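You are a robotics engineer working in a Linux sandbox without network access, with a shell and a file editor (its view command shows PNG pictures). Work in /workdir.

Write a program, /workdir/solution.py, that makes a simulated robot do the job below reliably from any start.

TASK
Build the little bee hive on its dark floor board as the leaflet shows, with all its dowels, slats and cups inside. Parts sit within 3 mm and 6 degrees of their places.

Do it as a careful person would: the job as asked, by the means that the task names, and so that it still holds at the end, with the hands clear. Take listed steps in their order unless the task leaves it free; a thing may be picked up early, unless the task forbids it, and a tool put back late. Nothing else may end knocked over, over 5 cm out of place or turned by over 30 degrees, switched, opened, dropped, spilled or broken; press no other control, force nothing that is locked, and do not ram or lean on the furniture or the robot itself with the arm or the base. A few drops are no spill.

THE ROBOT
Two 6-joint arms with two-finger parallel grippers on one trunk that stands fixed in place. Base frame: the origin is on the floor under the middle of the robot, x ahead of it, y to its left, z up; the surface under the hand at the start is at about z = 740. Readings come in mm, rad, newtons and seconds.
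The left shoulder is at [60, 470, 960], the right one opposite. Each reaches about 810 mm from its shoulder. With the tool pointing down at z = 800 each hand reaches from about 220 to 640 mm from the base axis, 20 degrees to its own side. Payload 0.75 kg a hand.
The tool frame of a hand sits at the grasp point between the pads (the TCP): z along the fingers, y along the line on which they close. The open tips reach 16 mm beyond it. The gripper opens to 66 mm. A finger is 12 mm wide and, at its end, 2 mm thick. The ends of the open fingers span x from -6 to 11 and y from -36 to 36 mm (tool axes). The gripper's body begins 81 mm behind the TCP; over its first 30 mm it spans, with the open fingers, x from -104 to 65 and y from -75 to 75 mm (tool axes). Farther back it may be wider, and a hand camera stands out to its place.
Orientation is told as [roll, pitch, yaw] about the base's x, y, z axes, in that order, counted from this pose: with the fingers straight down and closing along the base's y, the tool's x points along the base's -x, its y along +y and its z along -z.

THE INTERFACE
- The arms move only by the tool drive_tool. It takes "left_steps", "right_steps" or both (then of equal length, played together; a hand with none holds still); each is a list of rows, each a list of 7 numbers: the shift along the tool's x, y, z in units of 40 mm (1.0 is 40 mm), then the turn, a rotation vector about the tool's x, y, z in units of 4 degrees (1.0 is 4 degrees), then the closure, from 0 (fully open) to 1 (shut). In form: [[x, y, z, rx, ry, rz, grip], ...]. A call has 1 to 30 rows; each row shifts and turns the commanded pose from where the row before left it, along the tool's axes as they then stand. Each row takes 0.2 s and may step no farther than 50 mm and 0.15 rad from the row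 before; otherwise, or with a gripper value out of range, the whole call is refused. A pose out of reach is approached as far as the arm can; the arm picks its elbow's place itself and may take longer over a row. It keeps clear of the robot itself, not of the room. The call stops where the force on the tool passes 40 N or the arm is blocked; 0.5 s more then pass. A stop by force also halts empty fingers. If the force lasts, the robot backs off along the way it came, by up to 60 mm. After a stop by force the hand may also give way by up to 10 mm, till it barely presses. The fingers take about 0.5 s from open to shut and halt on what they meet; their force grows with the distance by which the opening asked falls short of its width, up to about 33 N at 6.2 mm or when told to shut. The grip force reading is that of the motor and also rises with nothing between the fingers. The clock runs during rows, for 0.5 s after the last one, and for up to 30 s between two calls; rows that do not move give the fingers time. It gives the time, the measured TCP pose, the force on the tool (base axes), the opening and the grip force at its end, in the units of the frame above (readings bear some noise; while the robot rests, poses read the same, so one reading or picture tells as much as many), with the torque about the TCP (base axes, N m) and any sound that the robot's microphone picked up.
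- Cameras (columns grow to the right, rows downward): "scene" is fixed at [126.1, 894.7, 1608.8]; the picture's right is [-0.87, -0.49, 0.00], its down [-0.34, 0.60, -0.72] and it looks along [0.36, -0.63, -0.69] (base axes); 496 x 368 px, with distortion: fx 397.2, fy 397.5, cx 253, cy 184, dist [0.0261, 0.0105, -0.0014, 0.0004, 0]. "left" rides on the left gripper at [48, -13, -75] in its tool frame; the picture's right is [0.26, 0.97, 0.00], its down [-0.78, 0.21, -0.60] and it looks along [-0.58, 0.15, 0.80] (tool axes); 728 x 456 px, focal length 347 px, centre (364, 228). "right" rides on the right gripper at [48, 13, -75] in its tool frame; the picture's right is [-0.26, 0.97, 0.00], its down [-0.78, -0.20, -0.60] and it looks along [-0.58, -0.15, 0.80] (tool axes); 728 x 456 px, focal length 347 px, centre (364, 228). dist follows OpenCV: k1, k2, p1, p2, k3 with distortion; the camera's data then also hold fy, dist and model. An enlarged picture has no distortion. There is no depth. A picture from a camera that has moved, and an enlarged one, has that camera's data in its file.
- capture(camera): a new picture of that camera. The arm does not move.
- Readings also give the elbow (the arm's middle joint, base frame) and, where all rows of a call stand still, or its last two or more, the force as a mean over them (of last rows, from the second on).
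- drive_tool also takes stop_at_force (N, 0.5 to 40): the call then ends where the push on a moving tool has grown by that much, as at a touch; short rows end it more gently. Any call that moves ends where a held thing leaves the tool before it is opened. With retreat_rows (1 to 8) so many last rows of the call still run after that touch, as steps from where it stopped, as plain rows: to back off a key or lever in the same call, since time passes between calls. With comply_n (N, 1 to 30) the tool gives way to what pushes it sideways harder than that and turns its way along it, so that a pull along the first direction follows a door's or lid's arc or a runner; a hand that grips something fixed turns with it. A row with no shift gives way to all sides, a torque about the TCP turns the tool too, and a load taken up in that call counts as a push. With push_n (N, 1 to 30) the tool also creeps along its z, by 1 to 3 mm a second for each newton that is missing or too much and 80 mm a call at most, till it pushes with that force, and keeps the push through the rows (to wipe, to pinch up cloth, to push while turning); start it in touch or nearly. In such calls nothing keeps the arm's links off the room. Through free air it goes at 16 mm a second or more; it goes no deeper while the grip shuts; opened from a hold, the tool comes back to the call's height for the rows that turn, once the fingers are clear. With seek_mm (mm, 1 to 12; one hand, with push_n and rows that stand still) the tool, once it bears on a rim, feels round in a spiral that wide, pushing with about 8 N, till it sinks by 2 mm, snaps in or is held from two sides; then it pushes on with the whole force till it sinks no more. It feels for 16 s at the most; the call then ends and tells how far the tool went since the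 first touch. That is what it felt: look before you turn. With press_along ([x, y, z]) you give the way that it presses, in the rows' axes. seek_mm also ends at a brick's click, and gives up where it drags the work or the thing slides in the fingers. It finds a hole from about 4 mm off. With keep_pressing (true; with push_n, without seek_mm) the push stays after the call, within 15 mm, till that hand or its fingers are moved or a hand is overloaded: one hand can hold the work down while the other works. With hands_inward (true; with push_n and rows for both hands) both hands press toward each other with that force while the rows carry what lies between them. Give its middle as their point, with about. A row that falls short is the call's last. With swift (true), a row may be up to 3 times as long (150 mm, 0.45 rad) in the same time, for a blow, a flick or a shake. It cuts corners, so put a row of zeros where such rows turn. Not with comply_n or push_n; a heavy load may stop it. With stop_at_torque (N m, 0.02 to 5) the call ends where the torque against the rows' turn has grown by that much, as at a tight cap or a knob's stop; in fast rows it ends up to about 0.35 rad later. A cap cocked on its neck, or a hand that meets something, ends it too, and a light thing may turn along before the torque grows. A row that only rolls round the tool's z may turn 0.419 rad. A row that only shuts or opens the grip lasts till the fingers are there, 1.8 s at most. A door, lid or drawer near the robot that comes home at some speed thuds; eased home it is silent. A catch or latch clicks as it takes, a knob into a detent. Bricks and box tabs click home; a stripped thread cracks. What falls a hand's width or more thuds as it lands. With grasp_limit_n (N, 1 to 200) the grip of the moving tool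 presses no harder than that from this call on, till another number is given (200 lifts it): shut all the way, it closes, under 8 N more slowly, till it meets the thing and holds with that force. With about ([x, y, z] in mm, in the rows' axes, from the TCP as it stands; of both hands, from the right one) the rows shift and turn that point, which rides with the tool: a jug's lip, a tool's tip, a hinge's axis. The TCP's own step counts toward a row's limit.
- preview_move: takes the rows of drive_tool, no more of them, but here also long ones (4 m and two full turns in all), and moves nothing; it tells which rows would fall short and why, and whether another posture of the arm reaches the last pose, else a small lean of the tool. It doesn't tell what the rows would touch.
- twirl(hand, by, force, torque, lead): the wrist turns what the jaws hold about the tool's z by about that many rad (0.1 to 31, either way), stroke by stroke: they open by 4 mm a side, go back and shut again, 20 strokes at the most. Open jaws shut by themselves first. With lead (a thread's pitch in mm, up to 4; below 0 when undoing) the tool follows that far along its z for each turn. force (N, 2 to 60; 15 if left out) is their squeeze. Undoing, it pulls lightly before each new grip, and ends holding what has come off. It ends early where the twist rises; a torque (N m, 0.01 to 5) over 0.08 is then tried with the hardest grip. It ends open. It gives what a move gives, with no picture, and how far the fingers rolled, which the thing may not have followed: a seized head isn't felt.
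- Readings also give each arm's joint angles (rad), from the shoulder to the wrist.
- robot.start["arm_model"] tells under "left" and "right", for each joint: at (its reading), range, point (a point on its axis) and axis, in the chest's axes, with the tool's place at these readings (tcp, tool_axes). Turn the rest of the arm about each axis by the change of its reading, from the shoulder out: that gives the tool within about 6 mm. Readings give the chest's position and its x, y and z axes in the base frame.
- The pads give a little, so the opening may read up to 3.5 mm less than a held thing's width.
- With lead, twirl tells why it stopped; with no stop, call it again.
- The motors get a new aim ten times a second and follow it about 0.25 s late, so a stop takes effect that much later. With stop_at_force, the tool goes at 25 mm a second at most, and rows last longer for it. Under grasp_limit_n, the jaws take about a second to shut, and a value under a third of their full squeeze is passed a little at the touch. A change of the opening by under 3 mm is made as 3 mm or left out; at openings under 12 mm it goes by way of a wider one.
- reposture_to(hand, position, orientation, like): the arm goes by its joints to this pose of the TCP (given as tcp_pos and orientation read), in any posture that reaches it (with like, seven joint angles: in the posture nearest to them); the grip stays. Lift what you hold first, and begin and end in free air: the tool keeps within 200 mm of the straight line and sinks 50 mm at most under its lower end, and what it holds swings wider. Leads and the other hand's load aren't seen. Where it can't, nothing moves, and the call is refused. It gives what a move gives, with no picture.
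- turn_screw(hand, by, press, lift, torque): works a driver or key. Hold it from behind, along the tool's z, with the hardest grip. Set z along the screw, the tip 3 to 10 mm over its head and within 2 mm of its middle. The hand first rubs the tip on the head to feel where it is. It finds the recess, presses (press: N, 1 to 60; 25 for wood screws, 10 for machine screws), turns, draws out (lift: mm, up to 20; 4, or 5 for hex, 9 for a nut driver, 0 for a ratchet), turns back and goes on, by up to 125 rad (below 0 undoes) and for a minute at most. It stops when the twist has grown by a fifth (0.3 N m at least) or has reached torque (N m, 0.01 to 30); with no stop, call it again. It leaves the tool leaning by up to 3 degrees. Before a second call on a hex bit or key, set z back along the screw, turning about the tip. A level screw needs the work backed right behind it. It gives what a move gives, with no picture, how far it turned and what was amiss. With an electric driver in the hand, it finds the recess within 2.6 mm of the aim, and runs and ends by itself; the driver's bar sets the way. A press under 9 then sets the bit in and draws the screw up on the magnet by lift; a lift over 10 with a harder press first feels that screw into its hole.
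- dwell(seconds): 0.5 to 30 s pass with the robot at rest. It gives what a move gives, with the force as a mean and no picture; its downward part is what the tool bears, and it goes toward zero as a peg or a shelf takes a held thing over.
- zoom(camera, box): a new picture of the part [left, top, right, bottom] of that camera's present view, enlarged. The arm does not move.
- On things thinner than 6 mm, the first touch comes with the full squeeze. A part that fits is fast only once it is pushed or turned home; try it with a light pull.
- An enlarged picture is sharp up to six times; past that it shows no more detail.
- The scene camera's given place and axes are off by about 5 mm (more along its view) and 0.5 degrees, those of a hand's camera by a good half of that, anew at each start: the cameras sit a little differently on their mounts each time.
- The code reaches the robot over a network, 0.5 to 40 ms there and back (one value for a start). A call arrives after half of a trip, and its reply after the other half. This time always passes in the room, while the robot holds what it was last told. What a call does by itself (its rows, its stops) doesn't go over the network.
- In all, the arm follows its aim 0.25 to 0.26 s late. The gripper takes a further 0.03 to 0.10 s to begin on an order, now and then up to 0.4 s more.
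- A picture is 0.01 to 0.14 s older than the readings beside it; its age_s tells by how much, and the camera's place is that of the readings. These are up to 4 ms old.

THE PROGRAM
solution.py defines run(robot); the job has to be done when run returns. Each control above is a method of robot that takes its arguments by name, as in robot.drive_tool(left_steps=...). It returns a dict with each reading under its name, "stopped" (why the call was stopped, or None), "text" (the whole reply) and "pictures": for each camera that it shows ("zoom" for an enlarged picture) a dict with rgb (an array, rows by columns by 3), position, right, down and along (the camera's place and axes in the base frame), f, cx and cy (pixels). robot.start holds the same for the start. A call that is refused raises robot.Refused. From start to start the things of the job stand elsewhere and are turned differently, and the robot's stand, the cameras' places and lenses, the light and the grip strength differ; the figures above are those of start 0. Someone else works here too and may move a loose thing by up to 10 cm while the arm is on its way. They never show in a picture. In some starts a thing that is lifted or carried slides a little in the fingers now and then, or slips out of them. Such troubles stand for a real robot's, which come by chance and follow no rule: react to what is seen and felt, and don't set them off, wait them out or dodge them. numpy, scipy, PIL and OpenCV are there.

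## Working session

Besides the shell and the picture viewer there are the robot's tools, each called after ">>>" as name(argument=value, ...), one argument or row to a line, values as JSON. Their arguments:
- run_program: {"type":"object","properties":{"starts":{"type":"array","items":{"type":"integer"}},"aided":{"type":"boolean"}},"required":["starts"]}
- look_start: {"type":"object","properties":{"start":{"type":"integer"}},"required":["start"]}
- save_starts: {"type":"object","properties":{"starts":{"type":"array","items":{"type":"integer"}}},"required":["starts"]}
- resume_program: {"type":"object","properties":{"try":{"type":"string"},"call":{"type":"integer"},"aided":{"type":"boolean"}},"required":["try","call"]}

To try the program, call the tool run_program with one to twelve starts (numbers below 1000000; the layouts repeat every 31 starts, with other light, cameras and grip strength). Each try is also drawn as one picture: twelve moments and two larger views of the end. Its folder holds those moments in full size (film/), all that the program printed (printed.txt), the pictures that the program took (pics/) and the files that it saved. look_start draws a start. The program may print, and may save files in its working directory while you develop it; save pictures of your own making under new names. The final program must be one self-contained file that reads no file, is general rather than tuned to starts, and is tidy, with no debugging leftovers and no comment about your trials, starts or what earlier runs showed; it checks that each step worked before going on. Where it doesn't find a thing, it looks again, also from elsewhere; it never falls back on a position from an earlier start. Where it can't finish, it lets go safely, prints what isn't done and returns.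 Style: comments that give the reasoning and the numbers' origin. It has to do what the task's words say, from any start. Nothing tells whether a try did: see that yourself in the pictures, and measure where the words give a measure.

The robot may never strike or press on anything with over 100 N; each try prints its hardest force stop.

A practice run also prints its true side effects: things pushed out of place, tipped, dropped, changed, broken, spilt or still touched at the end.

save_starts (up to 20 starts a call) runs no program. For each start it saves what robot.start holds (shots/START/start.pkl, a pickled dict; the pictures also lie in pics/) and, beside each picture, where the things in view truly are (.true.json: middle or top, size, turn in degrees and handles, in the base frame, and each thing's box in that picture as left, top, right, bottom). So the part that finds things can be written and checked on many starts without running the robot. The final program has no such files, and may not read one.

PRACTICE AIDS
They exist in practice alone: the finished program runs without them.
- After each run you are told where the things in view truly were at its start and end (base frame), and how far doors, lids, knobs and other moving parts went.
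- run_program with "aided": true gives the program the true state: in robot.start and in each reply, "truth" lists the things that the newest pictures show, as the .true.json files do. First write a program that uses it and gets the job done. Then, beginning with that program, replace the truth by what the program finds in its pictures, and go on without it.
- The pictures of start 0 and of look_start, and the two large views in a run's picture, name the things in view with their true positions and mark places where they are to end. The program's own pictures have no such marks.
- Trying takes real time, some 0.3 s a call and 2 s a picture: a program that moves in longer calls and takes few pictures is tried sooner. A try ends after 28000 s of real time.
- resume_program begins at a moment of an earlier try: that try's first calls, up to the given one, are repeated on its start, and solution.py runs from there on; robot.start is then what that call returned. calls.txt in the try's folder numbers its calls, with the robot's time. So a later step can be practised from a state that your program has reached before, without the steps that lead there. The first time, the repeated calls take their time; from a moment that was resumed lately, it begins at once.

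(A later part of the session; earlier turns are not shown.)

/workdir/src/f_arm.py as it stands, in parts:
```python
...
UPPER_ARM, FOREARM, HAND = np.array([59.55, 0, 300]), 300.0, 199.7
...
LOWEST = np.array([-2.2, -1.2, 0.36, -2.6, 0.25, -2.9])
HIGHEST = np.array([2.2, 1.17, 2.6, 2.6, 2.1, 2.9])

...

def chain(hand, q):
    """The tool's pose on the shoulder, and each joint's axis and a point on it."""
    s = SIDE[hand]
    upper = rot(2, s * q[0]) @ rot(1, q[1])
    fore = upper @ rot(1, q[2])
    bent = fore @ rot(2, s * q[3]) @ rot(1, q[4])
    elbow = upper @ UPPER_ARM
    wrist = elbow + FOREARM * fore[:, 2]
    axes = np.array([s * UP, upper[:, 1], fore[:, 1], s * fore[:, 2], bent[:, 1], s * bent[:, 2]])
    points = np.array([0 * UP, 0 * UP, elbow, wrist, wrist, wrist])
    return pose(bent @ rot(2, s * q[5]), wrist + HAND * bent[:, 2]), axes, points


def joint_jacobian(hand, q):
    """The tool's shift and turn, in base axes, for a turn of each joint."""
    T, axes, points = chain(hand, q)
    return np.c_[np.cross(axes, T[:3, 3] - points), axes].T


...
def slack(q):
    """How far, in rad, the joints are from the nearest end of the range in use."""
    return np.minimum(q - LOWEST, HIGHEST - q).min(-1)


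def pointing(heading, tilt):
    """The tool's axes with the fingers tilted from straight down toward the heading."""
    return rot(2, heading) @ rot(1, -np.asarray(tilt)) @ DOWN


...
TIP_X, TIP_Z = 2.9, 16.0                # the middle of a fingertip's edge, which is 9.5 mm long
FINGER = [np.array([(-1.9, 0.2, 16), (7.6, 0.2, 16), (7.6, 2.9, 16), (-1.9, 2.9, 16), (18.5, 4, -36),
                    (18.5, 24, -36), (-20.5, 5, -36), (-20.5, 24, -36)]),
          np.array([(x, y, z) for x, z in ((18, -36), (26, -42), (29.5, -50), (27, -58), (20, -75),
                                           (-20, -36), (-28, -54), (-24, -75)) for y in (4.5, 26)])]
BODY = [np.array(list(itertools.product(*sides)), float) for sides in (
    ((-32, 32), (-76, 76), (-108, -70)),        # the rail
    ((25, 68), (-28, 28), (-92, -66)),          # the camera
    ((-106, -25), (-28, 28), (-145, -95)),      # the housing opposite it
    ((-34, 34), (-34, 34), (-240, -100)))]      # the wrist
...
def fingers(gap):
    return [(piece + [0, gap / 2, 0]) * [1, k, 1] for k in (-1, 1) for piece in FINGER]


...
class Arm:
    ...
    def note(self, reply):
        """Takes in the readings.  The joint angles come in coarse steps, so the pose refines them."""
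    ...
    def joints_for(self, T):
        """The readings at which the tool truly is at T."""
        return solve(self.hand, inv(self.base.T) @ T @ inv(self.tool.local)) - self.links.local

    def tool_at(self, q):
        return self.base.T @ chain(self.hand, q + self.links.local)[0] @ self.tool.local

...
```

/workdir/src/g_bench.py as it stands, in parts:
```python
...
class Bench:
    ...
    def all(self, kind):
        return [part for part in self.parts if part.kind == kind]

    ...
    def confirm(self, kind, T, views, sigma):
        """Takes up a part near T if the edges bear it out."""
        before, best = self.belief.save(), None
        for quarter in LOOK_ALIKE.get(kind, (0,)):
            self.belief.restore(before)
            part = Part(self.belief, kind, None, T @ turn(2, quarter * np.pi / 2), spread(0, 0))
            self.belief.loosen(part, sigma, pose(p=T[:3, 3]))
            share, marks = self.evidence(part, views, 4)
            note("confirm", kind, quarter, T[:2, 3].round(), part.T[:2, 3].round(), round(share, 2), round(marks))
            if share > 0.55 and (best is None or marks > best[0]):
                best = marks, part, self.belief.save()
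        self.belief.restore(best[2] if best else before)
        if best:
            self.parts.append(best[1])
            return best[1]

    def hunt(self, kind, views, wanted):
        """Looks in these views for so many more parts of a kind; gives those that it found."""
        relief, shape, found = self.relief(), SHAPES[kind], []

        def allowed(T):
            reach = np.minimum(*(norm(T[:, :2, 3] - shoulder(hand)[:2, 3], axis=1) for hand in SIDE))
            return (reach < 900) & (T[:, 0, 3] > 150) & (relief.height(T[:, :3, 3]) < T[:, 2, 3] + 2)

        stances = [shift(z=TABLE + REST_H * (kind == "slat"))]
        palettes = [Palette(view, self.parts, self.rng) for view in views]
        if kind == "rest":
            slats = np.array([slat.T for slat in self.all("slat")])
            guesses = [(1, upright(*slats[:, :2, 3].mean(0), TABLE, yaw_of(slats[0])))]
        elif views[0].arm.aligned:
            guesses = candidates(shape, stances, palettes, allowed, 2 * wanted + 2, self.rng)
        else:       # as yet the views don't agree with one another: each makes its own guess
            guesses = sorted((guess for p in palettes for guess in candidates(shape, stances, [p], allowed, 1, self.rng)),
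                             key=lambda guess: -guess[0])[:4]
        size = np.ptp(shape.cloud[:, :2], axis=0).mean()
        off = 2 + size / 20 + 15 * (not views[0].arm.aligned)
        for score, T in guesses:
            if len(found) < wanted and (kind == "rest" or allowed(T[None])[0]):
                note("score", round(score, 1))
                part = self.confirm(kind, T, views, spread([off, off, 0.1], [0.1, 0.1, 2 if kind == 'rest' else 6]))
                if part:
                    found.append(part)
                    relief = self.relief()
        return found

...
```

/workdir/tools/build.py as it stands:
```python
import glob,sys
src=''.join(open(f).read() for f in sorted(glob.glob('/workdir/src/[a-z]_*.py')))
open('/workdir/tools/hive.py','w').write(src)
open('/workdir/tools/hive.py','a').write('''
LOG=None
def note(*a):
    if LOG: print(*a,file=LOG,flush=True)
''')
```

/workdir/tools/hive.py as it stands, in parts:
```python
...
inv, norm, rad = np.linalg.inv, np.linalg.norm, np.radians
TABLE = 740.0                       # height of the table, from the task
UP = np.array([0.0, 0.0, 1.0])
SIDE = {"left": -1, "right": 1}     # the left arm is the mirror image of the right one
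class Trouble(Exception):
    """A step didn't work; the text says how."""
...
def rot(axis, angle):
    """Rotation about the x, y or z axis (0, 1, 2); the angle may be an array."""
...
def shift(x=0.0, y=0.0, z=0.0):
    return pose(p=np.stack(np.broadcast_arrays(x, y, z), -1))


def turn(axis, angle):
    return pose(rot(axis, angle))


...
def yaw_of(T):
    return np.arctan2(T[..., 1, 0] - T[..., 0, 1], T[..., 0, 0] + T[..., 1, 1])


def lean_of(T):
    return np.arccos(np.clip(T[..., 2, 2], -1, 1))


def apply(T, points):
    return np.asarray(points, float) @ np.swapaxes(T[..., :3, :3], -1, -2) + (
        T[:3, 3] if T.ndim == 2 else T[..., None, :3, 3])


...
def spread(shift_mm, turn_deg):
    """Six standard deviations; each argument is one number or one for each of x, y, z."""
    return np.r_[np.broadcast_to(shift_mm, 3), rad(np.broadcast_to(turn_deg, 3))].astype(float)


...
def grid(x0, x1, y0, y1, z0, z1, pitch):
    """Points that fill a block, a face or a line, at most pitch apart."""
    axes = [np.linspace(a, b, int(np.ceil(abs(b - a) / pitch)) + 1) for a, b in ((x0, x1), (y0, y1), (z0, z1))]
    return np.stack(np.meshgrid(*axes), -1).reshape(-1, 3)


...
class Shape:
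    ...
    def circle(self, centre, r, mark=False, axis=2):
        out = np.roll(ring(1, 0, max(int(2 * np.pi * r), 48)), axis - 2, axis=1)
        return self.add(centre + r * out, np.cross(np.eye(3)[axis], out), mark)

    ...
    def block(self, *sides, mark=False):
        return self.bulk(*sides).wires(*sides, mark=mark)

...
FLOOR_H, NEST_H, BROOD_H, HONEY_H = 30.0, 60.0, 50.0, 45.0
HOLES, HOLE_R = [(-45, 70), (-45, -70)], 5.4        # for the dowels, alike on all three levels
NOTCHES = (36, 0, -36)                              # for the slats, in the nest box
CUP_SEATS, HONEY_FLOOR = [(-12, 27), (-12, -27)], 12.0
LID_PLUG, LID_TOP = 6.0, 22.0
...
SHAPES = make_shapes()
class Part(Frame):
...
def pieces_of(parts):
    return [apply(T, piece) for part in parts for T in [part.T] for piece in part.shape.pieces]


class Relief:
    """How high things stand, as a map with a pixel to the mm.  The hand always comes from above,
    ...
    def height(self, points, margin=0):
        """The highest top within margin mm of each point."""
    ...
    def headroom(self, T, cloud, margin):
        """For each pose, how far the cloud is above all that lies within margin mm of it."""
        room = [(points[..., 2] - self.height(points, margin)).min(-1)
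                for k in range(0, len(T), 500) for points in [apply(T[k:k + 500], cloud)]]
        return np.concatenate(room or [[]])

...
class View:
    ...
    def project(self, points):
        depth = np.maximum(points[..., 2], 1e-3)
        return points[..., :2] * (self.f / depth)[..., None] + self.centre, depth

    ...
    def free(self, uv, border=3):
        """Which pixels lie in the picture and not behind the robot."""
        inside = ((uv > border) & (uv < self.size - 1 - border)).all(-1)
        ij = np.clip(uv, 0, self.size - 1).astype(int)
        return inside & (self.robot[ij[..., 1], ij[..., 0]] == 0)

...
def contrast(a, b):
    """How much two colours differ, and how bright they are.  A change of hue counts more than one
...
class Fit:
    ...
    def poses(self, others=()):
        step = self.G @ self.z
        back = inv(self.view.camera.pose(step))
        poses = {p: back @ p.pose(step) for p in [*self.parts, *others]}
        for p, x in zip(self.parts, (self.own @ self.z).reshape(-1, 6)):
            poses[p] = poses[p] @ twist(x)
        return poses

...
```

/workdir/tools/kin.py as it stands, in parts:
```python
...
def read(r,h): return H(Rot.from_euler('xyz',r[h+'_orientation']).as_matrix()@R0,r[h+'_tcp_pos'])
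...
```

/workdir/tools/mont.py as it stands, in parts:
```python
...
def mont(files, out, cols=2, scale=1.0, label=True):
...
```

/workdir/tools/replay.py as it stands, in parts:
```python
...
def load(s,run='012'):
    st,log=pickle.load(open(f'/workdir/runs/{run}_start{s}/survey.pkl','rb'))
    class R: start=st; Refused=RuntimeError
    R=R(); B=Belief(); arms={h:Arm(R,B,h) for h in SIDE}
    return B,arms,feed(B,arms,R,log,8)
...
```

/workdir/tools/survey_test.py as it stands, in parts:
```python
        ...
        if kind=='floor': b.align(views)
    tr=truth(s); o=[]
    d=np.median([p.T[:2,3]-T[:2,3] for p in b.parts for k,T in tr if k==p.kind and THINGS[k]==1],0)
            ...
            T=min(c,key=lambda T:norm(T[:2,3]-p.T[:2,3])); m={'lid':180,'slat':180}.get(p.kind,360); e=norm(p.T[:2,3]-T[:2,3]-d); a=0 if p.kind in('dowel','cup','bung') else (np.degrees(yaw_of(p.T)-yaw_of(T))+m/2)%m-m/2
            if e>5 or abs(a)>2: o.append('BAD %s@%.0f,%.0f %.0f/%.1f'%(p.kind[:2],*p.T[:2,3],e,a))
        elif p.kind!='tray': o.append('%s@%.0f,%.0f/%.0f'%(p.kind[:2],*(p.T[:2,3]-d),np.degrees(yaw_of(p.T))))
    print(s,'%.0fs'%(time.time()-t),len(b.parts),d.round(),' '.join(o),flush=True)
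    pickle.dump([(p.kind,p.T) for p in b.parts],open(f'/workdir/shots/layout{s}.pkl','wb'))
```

```bash
cd /workdir; python3 - <<'E'
s=open('src/f_arm.py').read()
a=s.index('def chain('); b=s.index('def joint_jacobian')
s=s[:a]+'''def chain(hand, q):
    """The tool's pose on the shoulder, and each joint's axis and a point on it."""
    s, q = SIDE[hand], np.transpose(q)
    upper = rot(2, s * q[0]) @ rot(1, q[1])
    fore = upper @ rot(1, q[2])
    bent = fore @ rot(2, s * q[3]) @ rot(1, q[4])
    elbow = upper @ UPPER_ARM
    wrist = elbow + FOREARM * fore[..., 2]
    axes = [s * UP + 0 * elbow, upper[..., 1], fore[..., 1], s * fore[..., 2], bent[..., 1], s * bent[..., 2]]
    points = [0 * elbow, 0 * elbow, elbow, wrist, wrist, wrist]
    return pose(bent @ rot(2, s * q[5]), wrist + HAND * bent[..., 2]), np.array(axes), np.array(points)


'''+s[b:]
open('src/f_arm.py','w').write(s)
s=open('src/g_bench.py').read()
s=s.replace("(relief.height(T[:, :3, 3]) < T[:, 2, 3] + 2)","(relief.height(T[:, :3, 3], 5) < T[:, 2, 3] + 2)")
s=s.replace('''            if len(found) < wanted and (kind == "rest" or allowed(T[None])[0]):''','''            if len(found) < wanted and (kind == "rest" or score > 0.25 + 0.04 * len(views) * views[0].arm.aligned and allowed(T[None])[0]):''')
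s=s.replace("if share > 0.55 and (best","if share > 0.5 and (best")
open('src/g_bench.py','w').write(s)
E
cat > src/h_plan.py <<'E'

# ---------------------------------------------------------------------------------------------
# Planning: which hand takes a part how, where it sets it down on the way, and the arm's route
# ---------------------------------------------------------------------------------------------

def filled(corners, pitch):
    """Points about pitch apart throughout the convex hull of the corners, the corners among them."""
    s = np.linspace(0, 1, 25)[:, None, None, None]
    points = np.vstack([corners, (s * corners + (1 - s) * corners[:, None]).reshape(-1, 3)])
    return np.vstack([corners, points[np.unique(np.round(points / pitch), axis=0, return_index=True)[1]]])


def shell(corners, pitch):
    """Points on the faces of a block."""
    points = grid(*np.c_[corners.min(0), corners.max(0)].ravel(), pitch)
    return points[((points == corners.min(0)) | (points == corners.max(0))).any(1)]


FINGER_CLOUD = np.vstack([filled(FINGER[0], 6), filled(FINGER[1], 16)])
BODY_CLOUD = np.vstack([shell(corners, 20) for corners in BODY])


def finger_cloud(gap):
    return np.vstack([(FINGER_CLOUD + [0, gap / 2, 0]) * [1, k, 1] for k in (-1, 1)])


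class Handling:
    """How a kind of part is taken.

    The fingers close level, across a width, at one of the places (x, y and the heading of the
    tool's tilt), and their lowest corner stays at the height low; the pads bear on the part inset
    mm from their tips.  The part looks the same in so many turns about its upright axis.
    """

    def __init__(self, kind, width, places, low, inset, turns, kg=0.0, squeeze=200):
        self.width, self.opening, self.kg, self.squeeze = width, width + 14, kg, squeeze
        self.turns, self.fingers = turn(2, np.arange(turns) * 2 * np.pi / turns), finger_cloud(self.opening)
        x, y, heading, cost, tilt = np.array([(*place, rad(t)) for place in places for t in range(-20, 51, 10)]).T
        R = pointing(heading, tilt)
        G = pose(R, np.c_[x, y, 0 * x] - R @ [TIP_X, 0, TIP_Z - inset])
        G[:, 2, 3] += low - apply(G, FINGER[0])[..., 2].min(1)
        alone = Relief([piece + [500, 0, TABLE] for piece in SHAPES[kind].pieces])
        fits = alone.headroom(shift(500, 0, TABLE) @ G, BODY_CLOUD, 4) > 4
        # Tilted a little, the camera gets the best look under the fingers.
        self.grasps, self.costs = G[fits], (cost + ((tilt - 0.25) / 0.6) ** 2)[fits]


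def walls(at, quarters, costs=(0, 0, 0, 0)):
    """Places in the middle of walls at this distance, starting with the one at the back."""
    return [(at * np.cos(a), at * np.sin(a), a + side, costs[k]) for k in quarters for a in [k * np.pi / 2]
            for side in (-np.pi / 2, np.pi / 2)]


MIDDLE, AROUND = [(0, 0, 0, 0)], 24
HANDLING = {kind: Handling(kind, *how) for kind, how in dict(
    nest=(20, walls(70, range(4), (1, 0, 1, 0)), NEST_H - 24, 14, 1, 0.3),      # notched walls hold less well
    brood=(20, walls(70, range(4)), BROOD_H - 24, 14, 1, 0.25),
    honey=(20, walls(70, range(4)), HONEY_H - 24, 14, 1, 0.3),
    lid=(17, walls(50, (0,)), LID_TOP + 2.5, 8, 2, 0.26),
    plate=(5, walls(0, (0,)), 39, 5, 1),
    slat=(12, [(x, 0, 0, abs(x) / 40) for x in (0, -25)], 2.5, 4, 2),
    dowel=(10, MIDDLE, 18, 5, AROUND),
    cup=(28, MIDDLE, 12, 6, AROUND, 0, 12),
    bung=(24, MIDDLE, 17, 5, AROUND)).items()}
RELAY_COST = 4.0


def stance_costs(arm, how, poses, relief, lift):
    """For each pose of the part and each grasp, how awkward it is for the arm; inf if it can't."""
    T = (poses[:, None] @ how.grasps).reshape(-1, 4, 4)
    cost = np.tile(how.costs, len(poses))
    near = norm(T[:, :3, 3] - HAND * T[:, :3, 2] - arm.base.T[:3, 3], axis=1) < 610
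    room = np.full(len(T), -1.0)
    room[near] = np.minimum(*(slack(arm.joints_for(shift(z=z) @ T[near])) for z in (0, lift)))
    cost += np.where(room > 0.02, 3 * np.maximum(1 - room / 0.35, 0) ** 2, np.inf)
    for cloud, margin, least, penalty in ((how.fingers, 2, 0.5, np.inf), (BODY_CLOUD, 10, 5, np.inf),
                                          (how.fingers, 7, 0.5, 1.5), (BODY_CLOUD, 20, 18, 1.5)):
        open_ = np.flatnonzero(np.isfinite(cost))
        cost[open_[relief.headroom(T[open_], cloud, margin) < least]] += penalty
    return cost.reshape(len(poses), -1)


class Stances:
    """The cheapest way for each hand and grasp to hold a part at each of some poses."""

    def __init__(self, arms, how, poses, relief, lift=30):
        self.poses = poses[:, None] @ how.turns
        costs = np.concatenate([stance_costs(arm, how, self.poses.reshape(-1, 4, 4), relief, lift) for arm in arms], 1)
        costs = costs.reshape(len(poses), len(how.turns), costs.shape[1])
        self.turn, self.cost = costs.argmin(1), costs.min(1)

    def pose(self, place, hold):
        return self.poses[place, self.turn[place, hold]]


class Leg:
    """One pick and place: the hand, the tool's pose on the part, and the part's pose at the end."""

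    def __init__(self, arm, grasp, end, final, cost):
        self.arm, self.grasp, self.end, self.final, self.cost = arm, grasp, end, final, cost


def free_spots(bench, part, relief):
    """Poses at which the part would stand free on the table.  The table is known to be there only
    between the things that were seen on it."""
    how, corners = HANDLING[part.kind], np.vstack(part.shape.pieces)
    spots = grid(200, 800, -700, 800, TABLE, TABLE, 15 if len(how.turns) < AROUND else 30)
    spots = spots[(spots[:, :2] @ bench.area[:, :2].T + bench.area[:, 2]).max(1) < -20]
    spots = spots[relief.height(spots, int(min(np.ptp(corners[:, :2], axis=0)) / 2) + 8) == TABLE]
    yaws = np.arange(AROUND // len(how.turns)) * 2 * np.pi / AROUND
    T = (pose(p=spots)[:, None] @ turn(2, yaws)).reshape(-1, 4, 4)
    foot = grid(*np.c_[corners.min(0), corners.max(0)][:2].ravel(), 0, 0, 12)
    T = T[relief.headroom(T, foot, 10) >= 0]
    T = T[bench.rng.permutation(len(T))[:6000]]
    return T, np.where(relief.headroom(T, foot, 20) >= 0, 0, 1.5)


def plan_leg(bench, part, goal, lift, relays=2, relief=None):
    """The first leg of the cheapest way to bring the part to the goal, or None."""
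    arms, how, relief = list(bench.arms.values()), HANDLING[part.kind], relief or bench.relief([part])
    start = Stances(arms, how, part.T[None], relief)
    end = Stances(arms, how, goal[None], relief, lift)
    to_go, via = end.cost[0], np.full(end.cost.shape[1], -1)
    if relays and (start.cost[0] + to_go).min() > RELAY_COST + 1 + start.cost.min() + to_go.min():
        spots, tight = free_spots(bench, part, relief)
        keep = np.arange(len(spots))[:40000 // len(how.turns) // len(how.grasps) * 4]
        spots, tight = Stances(arms, how, spots[keep], relief), tight[keep]
        for _ in range(relays if len(keep) else 0):
            onward = spots.cost + (RELAY_COST + tight + (spots.cost + to_go).min(1))[:, None]
            via = np.where(onward.min(0) < to_go, onward.argmin(0), via)
            to_go = np.minimum(onward.min(0), to_go)
    hold = np.argmin(start.cost[0] + to_go)
    cost = start.cost[0, hold] + to_go[hold]
    if np.isfinite(cost):
        # The grasp is told on the part as it is known, so the end is turned back by as much.
        spin = inv(part.T) @ start.pose(0, hold)
        there = end.pose(0, hold) if via[hold] < 0 else spots.pose(via[hold], hold)
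        return Leg(arms[hold // len(how.grasps)], spin @ how.grasps[hold % len(how.grasps)], there @ inv(spin),
                   via[hold] < 0, cost)


def route(arm, goal, relief):
    """Joint angles to pass on the way to the goal's: straight, or by way of poses farther up and in."""
    cloud = np.vstack([finger_cloud(arm.gap), BODY_CLOUD])
    if arm.held:
        cloud = np.vstack([cloud, apply(arm.held.local, arm.held.shape.cloud)])

    def retreats(q):
        T = arm.tool_at(q)
        out = (T[:3, 3] - arm.base.T[:3, 3]) * [1, 1, 0]
        moves = [up * UP - back * out / norm(out) for up in (30, 70, 120, 180, 250) for back in (0, 50, 120, 200)
                 if norm(out) - back > 230]
        found = arm.joints_for(pose(p=np.reshape(moves, (-1, 3))) @ T)
        return [q, *found[(slack(found) > 0) & (np.abs(found - q).max(1) < 1.3)]]

    def length(a, b):
        return norm((b - a) * [450, 450, 300, 150, 150, 100])

    def risk(a, b):
        """Grows with the way that is spent within 25 mm of something, and is inf if it touches."""
        T = arm.tool_at(np.linspace(a, b, int(length(a, b) / 12) + 2))
        if relief.headroom(T[1:-1], cloud, 5).min(initial=9) < 1:
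            return np.inf
        lean = lean_of(T @ arm.held.local) - lean_of(T[[0, -1]] @ arm.held.local).max() if arm.held else 0
        return length(a, b) * np.mean(np.clip(25 - relief.headroom(T, cloud, 25), 0, 40) / 2
                                      + 8 * np.maximum(lean - 0.15, 0))

    firsts = [(length(arm.q, q) + risk(arm.q, q), q) for q in retreats(arm.q)]
    lasts = [(length(q, goal) + risk(q, goal), q) for q in retreats(goal)]
    best, way = np.inf, None
    for least, a, b in sorted(((c + d + length(a, b), a, b) for c, a in firsts for d, b in lasts), key=lambda w: w[0]):
        if least < best and (cost := least + risk(a, b)) < best:
            best, way = cost, [a, b, goal]
    if way is None:
        raise Trouble("there is no free way for the %s arm" % arm.hand)
    return way
E
python3 tools/build.py; python3 tools/survey_test.py 1
cat > tools/plan_test.py <<'E'
import sys; sys.path.insert(0,'/workdir/tools')
from replay import *
st,log=pickle.load(open('/workdir/runs/013_start0/survey.pkl','rb'))
class R: start=st; Refused=RuntimeError
Z=[30,90,140,185]
STEPS=[('dowel',(*HOLES[1],15),35),('dowel',(*HOLES[0],15),35),('nest',(0,0,30),30),('plate',(-83,0,53),25)]+[('slat',(0,y,82),25) for y in NOTCHES]+[('dowel',(*h,75),35) for h in HOLES[::-1]]+[('brood',(0,0,90),30)]+[('dowel',(*h,125),35) for h in HOLES[::-1]]+[('honey',(0,0,140),30)]+[('cup',(*c,147),48) for c in CUP_SEATS]+[('lid',(0,0,179),20),('bung',(0,0,187),30)]
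for s in map(int,sys.argv[1:]):
    b=Bench(R()); t=time.time()
    for k,T in pickle.load(open(f'/workdir/shots/layout{s}.pkl','rb')): b.parts.append(Part(b.belief,k,None,T,spread(1,1)))
    b.area=ConvexHull(np.vstack(pieces_of(b.parts))[:,:2]).equations; F=b.all('floor')[0].T; o=[]
    for kind,at,lift in STEPS:
        goal=F@shift(*at); loose=[p for p in b.all(kind) if not p.built]
        if not loose: o.append('none'); continue
        legs=[(plan_leg(b,p,goal,lift,0),p) for p in loose]; legs=[x for x in legs if x[0]]
        p=min(legs,key=lambda x:x[0].cost)[1] if legs else loose[0]; txt=kind[:2]
        for n in range(4):
            leg=plan_leg(b,p,goal,lift)
            if not leg: txt+=' FAIL'; break
            txt+=('%.0f'%leg.cost if n==0 else '')+leg.arm.hand[0].upper()+'%.0f'%np.degrees(np.arcsin(-leg.grasp[2,0])); p.local=leg.end
            if leg.final: break
        p.local=goal; p.built=True; o.append(txt)
    print(s,'%.0fs'%(time.time()-t),' '.join(o),flush=True)
E
(python3 tools/plan_test.py 0 1 2 3 4 5 6 7 & python3 tools/plan_test.py 8 9 10 11 13 14 15; wait) 2>&1 | sort -n
```

```text
1 17s 21 [-8. -8.] BAD li@632,-317 9/-0.8 BAD ho@586,-109 7/-1.1 fl@497,119/-1 le@733,319/-7 BAD sl@361,-148 7/-0.6 BAD sl@368,-107 6/-0.8 re@376,-100/-8 BAD cu@428,-289 6/0.0 BAD cu@257,-164 7/0.0 bu@291,419/129 BAD do@278,93 5/0.0
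0 10s do0L20 do0L10 ne0L10 pl0L0 sl3L20 sl4L30 sl6R20L10 do0L10 do0L20 br0L10 do0L20 do FAIL ho4R50 cu4R10L10 cu4R10L10 li8R10R50 bu0L10
1 6s do0L20 do0L10 ne0L10 pl1L30 sl2L30 sl5L40 sl6R10L20 do0L10 do0L10 br0L10 do0L20 do0L20 ho2R40 cu1L30 cu4R10L10 li4R50 bu1L20
2 20s do0L20 do0L10 ne0L10 pl0L10 sl6R10L10 sl4R10L10 sl6R10L20 do0L10 do0L10 br0L10 do0L20 do0L20 ho4R50 cu4R10L10 cu4R10L10 li6R50 bu0L10
3 4s do0R20 do0L20 ne1L20 pl1L10 sl6R10L30 sl4R40 sl2R30 do1L30 do0L10 br4L-10 do1L40 do0L10 ho1R30 cu6R10L30 cu4R30 li3R40 bu1L30
4 13s do0R20 do0L20 ne2L30 pl1R-10 sl9R10L40 sl6R10R30 sl4R-20 do0R10 do0L20 br4L10R20 do3L50 do0L20 ho FAIL cu4R30 cu1R30 li0R30 bu4L50
5 10s do0L20 do0L10 ne0L10 pl0L10 sl6R10L10 sl4R10L10 sl6R40 do0L20 do0L10 br0L10 do0L20 do0L10 ho2R40 cu4R10L10 cu4R10L20 li2R50 bu0L20
6 6s do0L10 do0L10 ne0L-0 pl0L10 sl2L10 sl0L10 sl2L20 do0L10 do0L10 br0L10 do0L10 do1L20 ho2L30 cu0L30 cu4R10L20 li5R20L30 bu0L10
7 12s do1L30 do0L10 ne5L50 pl0L10 sl5R10L30 sl5R10L30 sl7R50 do0L30 do0L10 br0L20 do0L30 do0L20 ho6R20L20 cu4R10L30 cu7R10L30 li4R50 bu0L30
8 14s do0L10 do0L10 ne0L10 pl0L10 sl1L30 sl0L20 sl3L20 do0L20 do0L20 br0L10 do0L20 do0L20 ho11R40L30L10 cu0L20 cu5R30L10 li7R20L40 bu0L10
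9 17s do0L20 do0L10 ne0L10 pl0L10 sl2L20 sl2L20 sl4R10L30 do0L10 do0L10 br0L10 do1L20 do FAIL ho4R50 cu4R10L10 cu4R10L10 li12R10L50 bu0L30
10 15s do1L30 do0L20 ne5L30L20 pl0L20 sl5R30L30 sl5R20L30 sl7R20L30 do0L30 do0L10 br3L40 do0L30 do0L30 ho FAIL cu7R20L30 cu8R20L30 li FAIL bu0L30
11 5s do0R20 do0L10 ne2L30 pl1L0 sl6R40 sl3R40 sl4R20 do0L30 do0L10 br1L-0 do0L30 do1L20 ho4R10R20 cu0L20 cu0R30 li1R30 bu0L30
13 5s do0R10 do0L10 ne0L20 pl1L10 sl6R40 sl2R30 sl2R20 do0R20 do0L10 br0L10 do0L30 do0L10 ho4R10R20 cu0L30 cu1R30 li1R30 bu0L30
14 15s do1R30 do0L10 ne0L20 pl0L10 sl4R10L30 sl5R10L30 sl7R50 do0L30 do0L20 br0L20 do0L30 do0L20 ho8R40L20 cu4R10L30 cu6R10L30 li4R50 bu0L30
15 9s do0R20 do0L20 ne4L40 pl1R20 sl5R40 sl3R40 sl4R-20 do0R20 do0L20 br5L10L30 do3L50 do0L20 ho4R10R20 cu4R30 cu1R30 li0R30 bu3L40
```

```bash
cd /workdir; cat > /tmp/p.py <<'E'
import sys; sys.argv=sys.argv[:1]; exec(open('/workdir/tools/plan_test.py').read())
ims=[]
for s,kind in ((4,'honey'),(10,'honey'),(10,'lid')):
    b=Bench(R())
    for k,T in pickle.load(open(f'/workdir/shots/layout{s}.pkl','rb')): b.parts.append(Part(b.belief,k,None,T,spread(1,1)))
    b.area=ConvexHull(np.vstack(pieces_of(b.parts))[:,:2]).equations; F=b.all('floor')[0].T
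    for k,at,lift in STEPS:
        p=[p for p in b.all(k) if not p.built][0]; goal=F@shift(*at)
        if k==kind: break
        p.local=goal; p.built=True
    how=HANDLING[kind]; rel=b.relief([p]); arms=list(b.arms.values()); K=len(how.grasps)
    st=Stances(arms,how,p.T[None],rel); en=Stances(arms,how,goal[None],rel,lift)
    def d(c): return [('LR'[i//K],round(np.degrees(np.arcsin(-how.grasps[i%K][2,0]))*0+np.degrees(np.arccos(-how.grasps[i%K][2,2]))),how.grasps[i%K][:2,3].round().tolist(),round(c[i],1)) for i in np.flatnonzero(np.isfinite(c))]
    print(s,kind,'start',d(st.cost[0]),'\n  end',d(en.cost[0]))
    sp,tight=free_spots(b,p,rel); S=Stances(arms,how,sp,rel); print(len(sp))
    rel.height(sp[:1,:3,3]); im=np.dstack([np.clip((rel.maps[0]-740)*2+50*(rel.maps[0]>740),0,255).astype(np.uint8)]*3).copy()
    for T,c in zip(sp,S.cost):
        l=np.isfinite(c+en.cost[0]).any(); r=np.isfinite(c+st.cost[0]).any()
        cv2.circle(im,(int(T[0,3]),int(T[1,3]+900)),3+l+r,(255*int(l),80,255*int(r)),-1)
    ims.append(np.ascontiguousarray(im[250:1700,150:1000].transpose(1,0,2)[::-1,::-1]))
mont(ims,'view/a.png',2,.5)
E
python3 /tmp/p.py
```

```text
4 honey start [] 
  end [('L', 40, [1.0, 70.0], np.float64(0.6)), ('L', 50, [0.0, 70.0], np.float64(1.1)), ('L', 40, [-70.0, -1.0], np.float64(0.6)), ('L', 50, [-70.0, -0.0], np.float64(2.6)), ('R', 20, [-70.0, 2.0], np.float64(0.1)), ('R', 30, [-70.0, 2.0], np.float64(0.2)), ('R', 40, [-70.0, 1.0], np.float64(0.6)), ('R', 50, [-70.0, 0.0], np.float64(2.6)), ('R', 20, [-70.0, -3.0], np.float64(1.0)), ('R', 20, [-3.0, -70.0], np.float64(1.0)), ('R', 20, [2.0, -70.0], np.float64(0.1)), ('R', 30, [2.0, -70.0], np.float64(0.2)), ('R', 40, [1.0, -70.0], np.float64(0.6)), ('R', 50, [0.0, -70.0], np.float64(1.1))]
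6000
10 honey start [('R', 50, [-70.0, -0.0], np.float64(3.4))] 
  end [('L', 20, [2.0, 70.0], np.float64(0.0)), ('L', 30, [2.0, 70.0], np.float64(0.2)), ('L', 40, [1.0, 70.0], np.float64(0.6)), ('L', 50, [0.0, 70.0], np.float64(1.1)), ('L', 20, [-3.0, 70.0], np.float64(1.0)), ('L', 20, [-70.0, 3.0], np.float64(1.0)), ('L', 10, [-70.0, 3.0], np.float64(1.0)), ('L', 10, [-70.0, -3.0], np.float64(1.1)), ('L', 20, [-70.0, -2.0], np.float64(0.0)), ('L', 30, [-70.0, -2.0], np.float64(0.2)), ('L', 40, [-70.0, -1.0], np.float64(0.6)), ('L', 50, [-70.0, -0.0], np.float64(2.6)), ('L', 50, [0.0, -70.0], np.float64(1.4))]
6000
10 lid start [('R', 20, [50.0, -5.0], np.float64(1.9)), ('R', 10, [50.0, -4.0], np.float64(1.4)), ('R', 0, [50.0, -3.0], np.float64(0.3)), ('R', 10, [50.0, -1.0], np.float64(0.0)), ('R', 20, [50.0, 0.0], np.float64(0.0)), ('R', 30, [50.0, 1.0], np.float64(0.2)), ('R', 40, [50.0, 3.0], np.float64(0.6)), ('R', 50, [50.0, 4.0], np.float64(1.1)), ('R', 20, [50.0, 5.0], np.float64(1.0)), ('R', 10, [50.0, 4.0], np.float64(0.5)), ('R', 0, [50.0, 3.0], np.float64(0.2)), ('R', 10, [50.0, 1.0], np.float64(0.7)), ('R', 20, [50.0, -0.0], np.float64(1.0)), ('R', 30, [50.0, -1.0], np.float64(0.7)), ('R', 40, [50.0, -3.0], np.float64(1.0)), ('R', 50, [50.0, -4.0], np.float64(1.6))] 
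  end [('L', 20, [50.0, -5.0], np.float64(2.9)), ('L', 30, [50.0, -1.0], np.float64(0.2)), ('L', 40, [50.0, -3.0], np.float64(0.6)), ('L', 50, [50.0, -4.0], np.float64(1.1))]
6000
```

View /workdir/view/a.png

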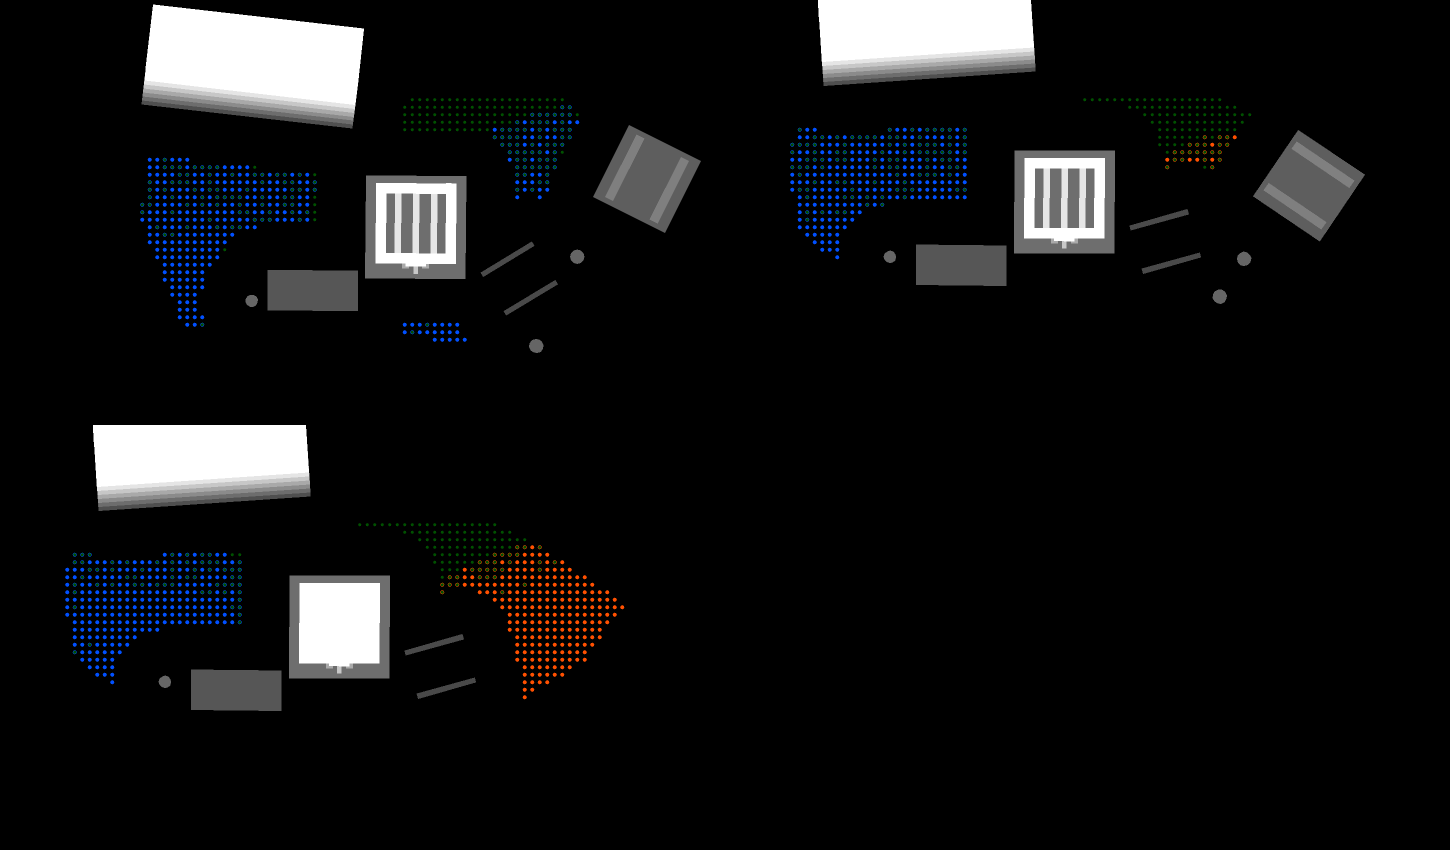

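```bash
cd /workdir; cat > /tmp/p.py <<'E'
import sys; sys.argv=sys.argv[:1]; exec(open('/workdir/tools/plan_test.py').read())
b=Bench(R())
for k,T in pickle.load(open(f'/workdir/shots/layout4.pkl','rb')): b.parts.append(Part(b.belief,k,None,T,spread(1,1)))
p=b.all('honey')[0]; how=HANDLING['honey']; a=b.arms['right']; rel=Relief(pieces_of(q for q in b.parts if q.kind in('lid','floor','rest','cup')))
T=p.T@how.grasps; q=a.joints_for(T); q2=a.joints_for(shift(z=30)@T)
for i in np.argsort(-slack(q))[:7]: print(T[i,:3,3],T[i,:3,2],q[i],slack(q)[i].round(2),slack(q2)[i].round(2),rel.headroom(T[i:i+1],BODY_CLOUD,10))
print(st['arm_model']['right'] if 0 else [j['range'] for j in st['arm_model']['right']['joints']] if 'joints' in st['arm_model']['right'] else st['arm_model']['right'])
E
python3 /tmp/p.py
```

```text
[ 750.74 -307.66  778.3 ] [ 0.64  0.06 -0.77] [ 0.26  1.16  0.74 -0.2   0.57  0.3 ] 0.01 0.07 [45.4]
[ 750.14 -307.71  777.27] [ 0.76  0.07 -0.64] [ 0.27  1.09  0.97 -0.55  0.26  0.65] 0.01 0.05 [27.85]
[ 737.15 -168.32  777.18] [ 0.76  0.07 -0.64] [ 0.5   1.34  0.44 -0.56  0.6   0.75] -0.17 -0.1 [27.6]
[ 673.88 -247.42  777.32] [-0. -0. -1.] [0.35 1.35 0.2  0.   1.6  1.83] -0.18 -0.16 [103.19]
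[ 673.35 -241.65  777.31] [-0. -0. -1.] [ 0.36  1.35  0.2   0.    1.6  -1.31] -0.18 -0.16 [102.06]
[ 746.92 -308.01  777.17] [-0. -0. -1.] [ 0.23  1.35  0.2  -0.    1.6  -3.  ] -0.18 -0.16 [102.96]
[ 752.69 -307.47  777.16] [-0. -0. -1.] [ 0.23  1.35  0.2  -0.    1.6   0.14] -0.18 -0.16 [103.21]
{'at': [0.95609, 0.52098, 0.0, 0.96203, 0.00105, 1.68128, 0.94946], 'range': [[-3.05433, 3.05433], [-1.81514, 1.22173], [0.0, 0.0], [0.03491, 3.10669], [-3.05433, 3.05433], [-1.8326, 2.19911], [-3.05433, 3.05433]], 'point': [[60.0, -470.0, -48.1], [60.0, -470.0, 0.0], [60.0, -470.0, 0.0], [175.9, -305.8, 230.6], [290.8, -143.0, 248.1], [348.2, -61.7, 256.9], [346.8, -63.5, 152.1]], 'axis': [[0.0, 0.0, 1.0], [-0.817, 0.5767, 0.0], [0.0, 0.0, 0.0], [-0.817, 0.5767, 0.0], [0.5745, 0.8138, 0.0877], [-0.817, 0.5766, 0.001], [-0.014, -0.018, -0.9997]], 'slides': [False, False, False, False, False, False, False], 'tcp': [345.5, -65.3, 57.2], 'tool_axes': [[-0.9999, -0.0059, 0.0133], [-0.0061, 0.9998, -0.0179], [-0.0132, -0.018, -0.9998]]}
```

```bash
cd /workdir; python3 - <<'E'
s=open('src/f_arm.py').read()
s=s.replace("HIGHEST = np.array([2.2, 1.17,","HIGHEST = np.array([2.2, 1.215,")
open('src/f_arm.py','w').write(s)
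s=open('src/h_plan.py').read()
s=s.replace('''        x, y, heading, cost, tilt = np.array([(*place, rad(t)) for place in places for t in range(-20, 51, 10)]).T
''','''        x, y, heading, cost, tilt = np.array([(*place, tilt) for place in places for tilt in TILTS]).T
''')
s=s.replace('''class Handling:''','''TILTS = rad([-20, -10, 0, 10, 20, 28, 35, 41, 46, 50, 54])


class Handling:''')
a=s.index('def walls('); b=s.index('MIDDLE, AROUND')
s=s[:a]+'''def walls(at, quarters, costs=(0, 0, 0, 0), nearer=(0, 22)):
    """Places on walls this far from the middle, counted from the one at the back.  A place nearer
    to the hand than the wall's middle gains reach, but the weight then twists the pads."""
    return [(at * np.cos(a) - d * np.cos(heading), at * np.sin(a) - d * np.sin(heading), heading, costs[k] + d / 6)
            for k in quarters for a in [k * np.pi / 2] for heading in (a - np.pi / 2, a + np.pi / 2) for d in nearer]


'''+s[b:]
s=s.replace("plate=(5, walls(0, (0,)), 39","plate=(5, walls(0, (0,), nearer=(0,)), 39").replace("for x in (0, -25)]","for x in (0, -20, -35)]")
a=s.index('def stance_costs('); b=s.index('class Leg:')
s=s[:a]+'''def awkwardness(arm, how, T, relief, lift):
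    """For tool poses, how near they come to the arm's limits and to things; inf if too near."""
    near = norm(T[:, :3, 3] - HAND * T[:, :3, 2] - arm.base.T[:3, 3], axis=1) < 610
    room = np.full(len(T), -1.0)
    room[near] = np.minimum(*(slack(arm.joints_for(shift(z=z) @ T[near])) for z in (0, lift)))
    cost = np.where(room > 0.02, 3 * np.maximum(1 - room / 0.35, 0) ** 2, np.inf)
    for cloud, margin, least, penalty in ((how.fingers, 2, 0.5, np.inf), (BODY_CLOUD, 10, 5, np.inf),
                                          (how.fingers, 7, 0.5, 1.5), (BODY_CLOUD, 20, 18, 1.5)):
        left = np.flatnonzero(np.isfinite(cost))
        cost[left[relief.headroom(T[left], cloud, margin) < least]] += penalty
    return cost


class Stances:
    """What each hold (a hand and a grasp) costs with the part at each of some poses, at the best
    of the turns that look the same."""

    def __init__(self, arms, how, poses, relief, lift=30, holds=True):
        self.poses = poses[:, None] @ how.turns
        costs = np.full((*self.poses.shape[:2], len(arms), len(how.grasps)), np.inf)
        for k, tried in enumerate(np.broadcast_to(holds, costs[0, 0].size).reshape(len(arms), -1)):
            T = self.poses[:, :, None] @ how.grasps[tried]
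            cost = awkwardness(arms[k], how, T.reshape(-1, 4, 4), relief, lift)
            costs[:, :, k, tried] = cost.reshape(T.shape[:3]) + how.costs[tried]
        costs = costs.reshape(*self.poses.shape[:2], -1)
        self.turn, self.cost = costs.argmin(1), costs.min(1)

    def pose(self, place, hold):
        return self.poses[place, self.turn[place, hold]]


'''+s[b:]
a=s.index('def free_spots('); b=s.index('    hold = np.argmin(start')
s=s[:a]+'''def free_spots(bench, part, relief):
    """Poses at which the part would stand free on the table, and a cost for those with little room."""
    how, corners = HANDLING[part.kind], np.vstack(part.shape.pieces)
    size = np.ptp(corners[:, :2], axis=0).min()
    spots = grid(200, 750, -650, 750, TABLE, TABLE, 12 if size > 100 else 24)
    spots = spots[(spots[:, :2] @ bench.area[:, :2].T + bench.area[:, 2]).max(1) < -35]
    spots = spots[relief.height(spots, int(size / 2) + 8) == TABLE]
    yaws = yaw_of(bench.all("floor")[0].T) + np.arange(AROUND // len(how.turns)) * 2 * np.pi / AROUND
    T = (pose(p=spots)[:, None] @ turn(2, yaws)).reshape(-1, 4, 4)
    foot = grid(*np.c_[corners.min(0), corners.max(0)][:2].ravel(), 0, 0, 12)
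    T = T[relief.headroom(T, foot, 10) >= 0]
    # Where few turns fit, a pose is rare and comes first; among the rest, chance thins them out.
    _, spot, fits = np.unique(T[:, :2, 3], axis=0, return_inverse=True, return_counts=True)
    T = T[np.argsort(fits[spot.ravel()] * bench.rng.random(len(T)))]
    return T, np.where(relief.headroom(T, foot, 22) >= 0, 0, 1.5)


def plan_leg(bench, part, goal, lift, relays=2, relief=None):
    """The first leg of the cheapest way to bring the part to the goal, or None."""
    arms, how, relief = list(bench.arms.values()), HANDLING[part.kind], relief or bench.relief([part])
    start = Stances(arms, how, part.T[None], relief)
    end = Stances(arms, how, goal[None], relief, lift)
    to_go, via = end.cost[0], np.full(end.cost.shape[1], -1)
    for count in range(1, relays + 1):
        if (start.cost[0] + to_go).min() <= count * RELAY_COST + 3 * count - 2 + start.cost.min() + end.cost.min():
            break
        holds = np.isfinite(start.cost[0]) | np.isfinite(end.cost[0]) | (count > 1)
        spots, tight = (x[:300000 // len(how.turns) // holds.sum()] for x in free_spots(bench, part, relief))
        if len(spots):
            spots, to_go, via = Stances(arms, how, spots, relief, holds=holds), end.cost[0], 0 * via - 1
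            for _ in range(count):
                onward = spots.cost + (RELAY_COST + tight + (spots.cost + to_go).min(1))[:, None]
                via = np.where(onward.min(0) < to_go, onward.argmin(0), via)
                to_go = np.minimum(onward.min(0), to_go)
'''+s[b:]
open('src/h_plan.py','w').write(s)
s=open('src/g_bench.py').read()
s+='''
    def find_area(self, views):
        """The table is known to be there between the things on it and up to its front edge, which is
        where all views agree on the strongest change of colour."""
        corners = np.vstack(pieces_of(self.parts))[:, :2]
        front, ys = corners[:, 0].min(), np.percentile(corners[:, 1], (2, 98))
        lines = grid(front - 200, front + 10, -250, 450, TABLE, TABLE, 5).reshape(141, -1, 3)
        change, seen = 0, 1
        for view in views:
            uv, depth = view.project(apply(inv(view.T), lines))
            shown, colours = view.free(uv) & (depth > 50), view.colours(uv)
            step, level = contrast(colours[:, :-4], colours[:, 4:])
            shown = shown[:, :-4] & shown[:, 4:]
            change, seen = change + (np.minimum(step / level, 0.4) * shown).sum(0), seen + shown.sum(0)
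        edge = min(lines[0, 4 + np.argmax(change / seen), 0], front)
        note("edge", edge, front, (change / seen).round(2))
        self.area = ConvexHull(np.vstack([corners, [(edge, y) for y in ys]])).equations
'''
open('src/g_bench.py','w').write(s)
E
python3 tools/build.py
sed -i "s/^    tr=truth(s); o=\[\]/    b.find_area(views); tr=truth(s); o=[]/; s/if e>5 or/if e>14 or/; s/pickle.dump(\[(p.kind,p.T) for p in b.parts\]/pickle.dump(([(p.kind,p.T) for p in b.parts],b.area)/" tools/survey_test.py
sed -i "s/    for k,T in pickle.load(open(f'\/workdir\/shots\/layout{s}.pkl','rb')): /    L,b.area=pickle.load(open(f'\/workdir\/shots\/layout{s}.pkl','rb'))\n    for k,T in L: /; s/b.area=ConvexHull(np.vstack(pieces_of(b.parts))\[:,:2\]).equations; //" tools/plan_test.py
(python3 tools/survey_test.py 0 1 2 3 4 5 6 7 & python3 tools/survey_test.py 8 9 10 11 13 14 15; wait) 2>&1 | sort -n | cut -c1-130; grep -h edge /tmp/h?.log /tmp/h??.log | cut -d' ' -f2,3 | awk '{printf "%d/%d ",$1,$2}'; echo;  grep -h edge /tmp/h10.log
(python3 tools/plan_test.py 0 3 4 7 8 & python3 tools/plan_test.py 9 10 11 14 15; wait) 2>&1 | sort -n
```

```text
0 19s 21 [-1. -1.] fl@499,120/-0 le@730,472/-2 re@363,-92/177 bu@415,530/-154
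1 19s 21 [-8. -8.] fl@497,119/-1 le@733,319/-7 re@376,-100/-8 bu@291,419/129
2 18s 21 [1. 1.] fl@500,120/0 le@698,476/-5 re@362,-109/-161 bu@442,398/-41
3 18s 21 [-5. -2.] fl@550,20/-0 le@729,413/-2 re@397,-189/165 bu@348,437/9
4 16s 21 [ 3. -2.] fl@550,-30/-0 le@764,308/-7 re@440,-236/31 bu@395,299/74
5 19s 21 [3. 3.] fl@500,69/-0 le@719,396/1 re@374,-132/-155 bu@370,394/68
6 16s 21 [ 1. -9.] fl@498,221/-1 le@730,461/-5 re@343,4/155 bu@305,255/-95
7 18s 21 [ 1. -2.] fl@551,70/-0 le@794,359/-0 re@405,-120/-0 bu@493,368/85
8 20s 21 [ 1. -5.] fl@500,220/-0 le@728,522/-6 re@363,1/3 bu@360,631/175
9 19s 21 [0. 6.] fl@500,120/0 le@746,411/-0 re@328,-76/1 BAD do@288,56 183/0.0
10 18s 21 [3. 0.] fl@600,120/-0 le@839,390/4 re@513,-81/-164 bu@483,469/178
11 18s 21 [-3. -2.] fl@498,20/-0 le@700,261/-2 re@368,-188/6 bu@274,287/-13
13 18s 21 [ 4. -9.] fl@496,20/-1 le@731,371/-3 re@340,-169/-5 bu@441,336/-74
14 18s 21 [ 4. -4.] fl@549,70/-0 le@799,403/1 re@477,-174/166 bu@391,150/34
15 16s 21 [-1. -3.] fl@550,-30/-0 le@767,313/10 re@410,-274/5 bu@351,318/127
251/276 243/243 259/274 181/301 293/293 260/285 251/261 309/319 257/272 257/257 356/381 244/259 252/262 189/314 305/315 
edge 356.153854331276 381.153854331276 [0.12 0.12 0.13 0.12 0.1  0.08 0.07 0.07 0.08 0.09 0.09 0.09 0.09 0.1  0.11 0.11 0.12 0.12 0.12 0.12 0.11 0.11 0.12 0.13 0.13 0.13 0.12 0.15 0.21 0.33 0.35 0.35 0.33 0.05 0.05 0.06 0.07
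0 17s do0L10 do0L10 ne0L10 pl0L0 sl2L20 sl3L28 sl6R10L10 do0L10 do0L20 br0L10 do0L20 do FAIL ho4R50 cu4R10L10 cu4R10L10 li6R10L10 bu0L10
3 12s do0R20 do0L20 ne0L20 pl1L10 sl6R10L28 sl3R41 sl2R28 do1L35 do0L10 br2L20 do1L35 do0L28 ho1R35 cu6R10L28 cu8R10L35 li3R41 bu1L35
4 17s do0R10 do0L20 ne1L35 pl1R-10 sl8R10L35 sl5R10R28 sl4R-20 do0R20 do0L20 br4L10R20 do3L50 do0L20 ho7R41R20 cu4R28 cu2R28 li1R28 bu3L46
7 10s do0R28 do0L10 ne3L41 pl0L10 sl4L35 sl5R20L20 sl6R46 do0L28 do0L10 br0L10 do0L28 do0L20 ho7R10R50 cu4R10L28 cu6R10L28 li4R50 bu0L28
8 14s do0L10 do0L10 ne0L10 pl0L10 sl1L10 sl0L20 sl2L20 do0L20 do0L20 br0L10 do0L20 do0L20 ho7R35L10 cu0L20 cu4R10L10 li5R28L28 bu0L10
9 14s do0L10 do0L10 ne0L10 pl0L10 sl2L20 sl1L20 sl5R10L10 do0L10 do0L10 br0L10 do1L20 do FAIL ho4R50 cu3L35 cu4R10L10 li8R54 bu1L35
10 24s do1L28 do0L10 ne4L20L20 pl0L10 sl5R28L20 sl4R20L28 sl7R20L28 do0L28 do0L10 br2L41 do0L28 do0L28 ho9R41L20 cu6R10L28 cu6R10L28 li6R20L28 bu0L28
11 6s do0R20 do0L10 ne2L28 pl0L0 sl6R41 sl2R41 sl3R20 do0L28 do0L10 br0L10 do0L28 do1L20 ho4R10R20 cu0L20 cu0R28 li0R28 bu0L28
14 22s do0R28 do0L10 ne0L20 pl0L10 sl5R10L20 sl4R10L28 sl6R46 do0L28 do0L10 br0L10 do0L28 do0L20 ho6R35L20 cu4R10L28 cu4R10L28 li4R50 bu0L28
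15 9s do0R10 do0L20 ne3L35 pl0R20 sl5R41 sl3R41 sl4R-20 do0R20 do0L20 br5L10L35 do3L50 do0L20 ho4R10R20 cu3R28 cu1R28 li0R28 bu3L41
```

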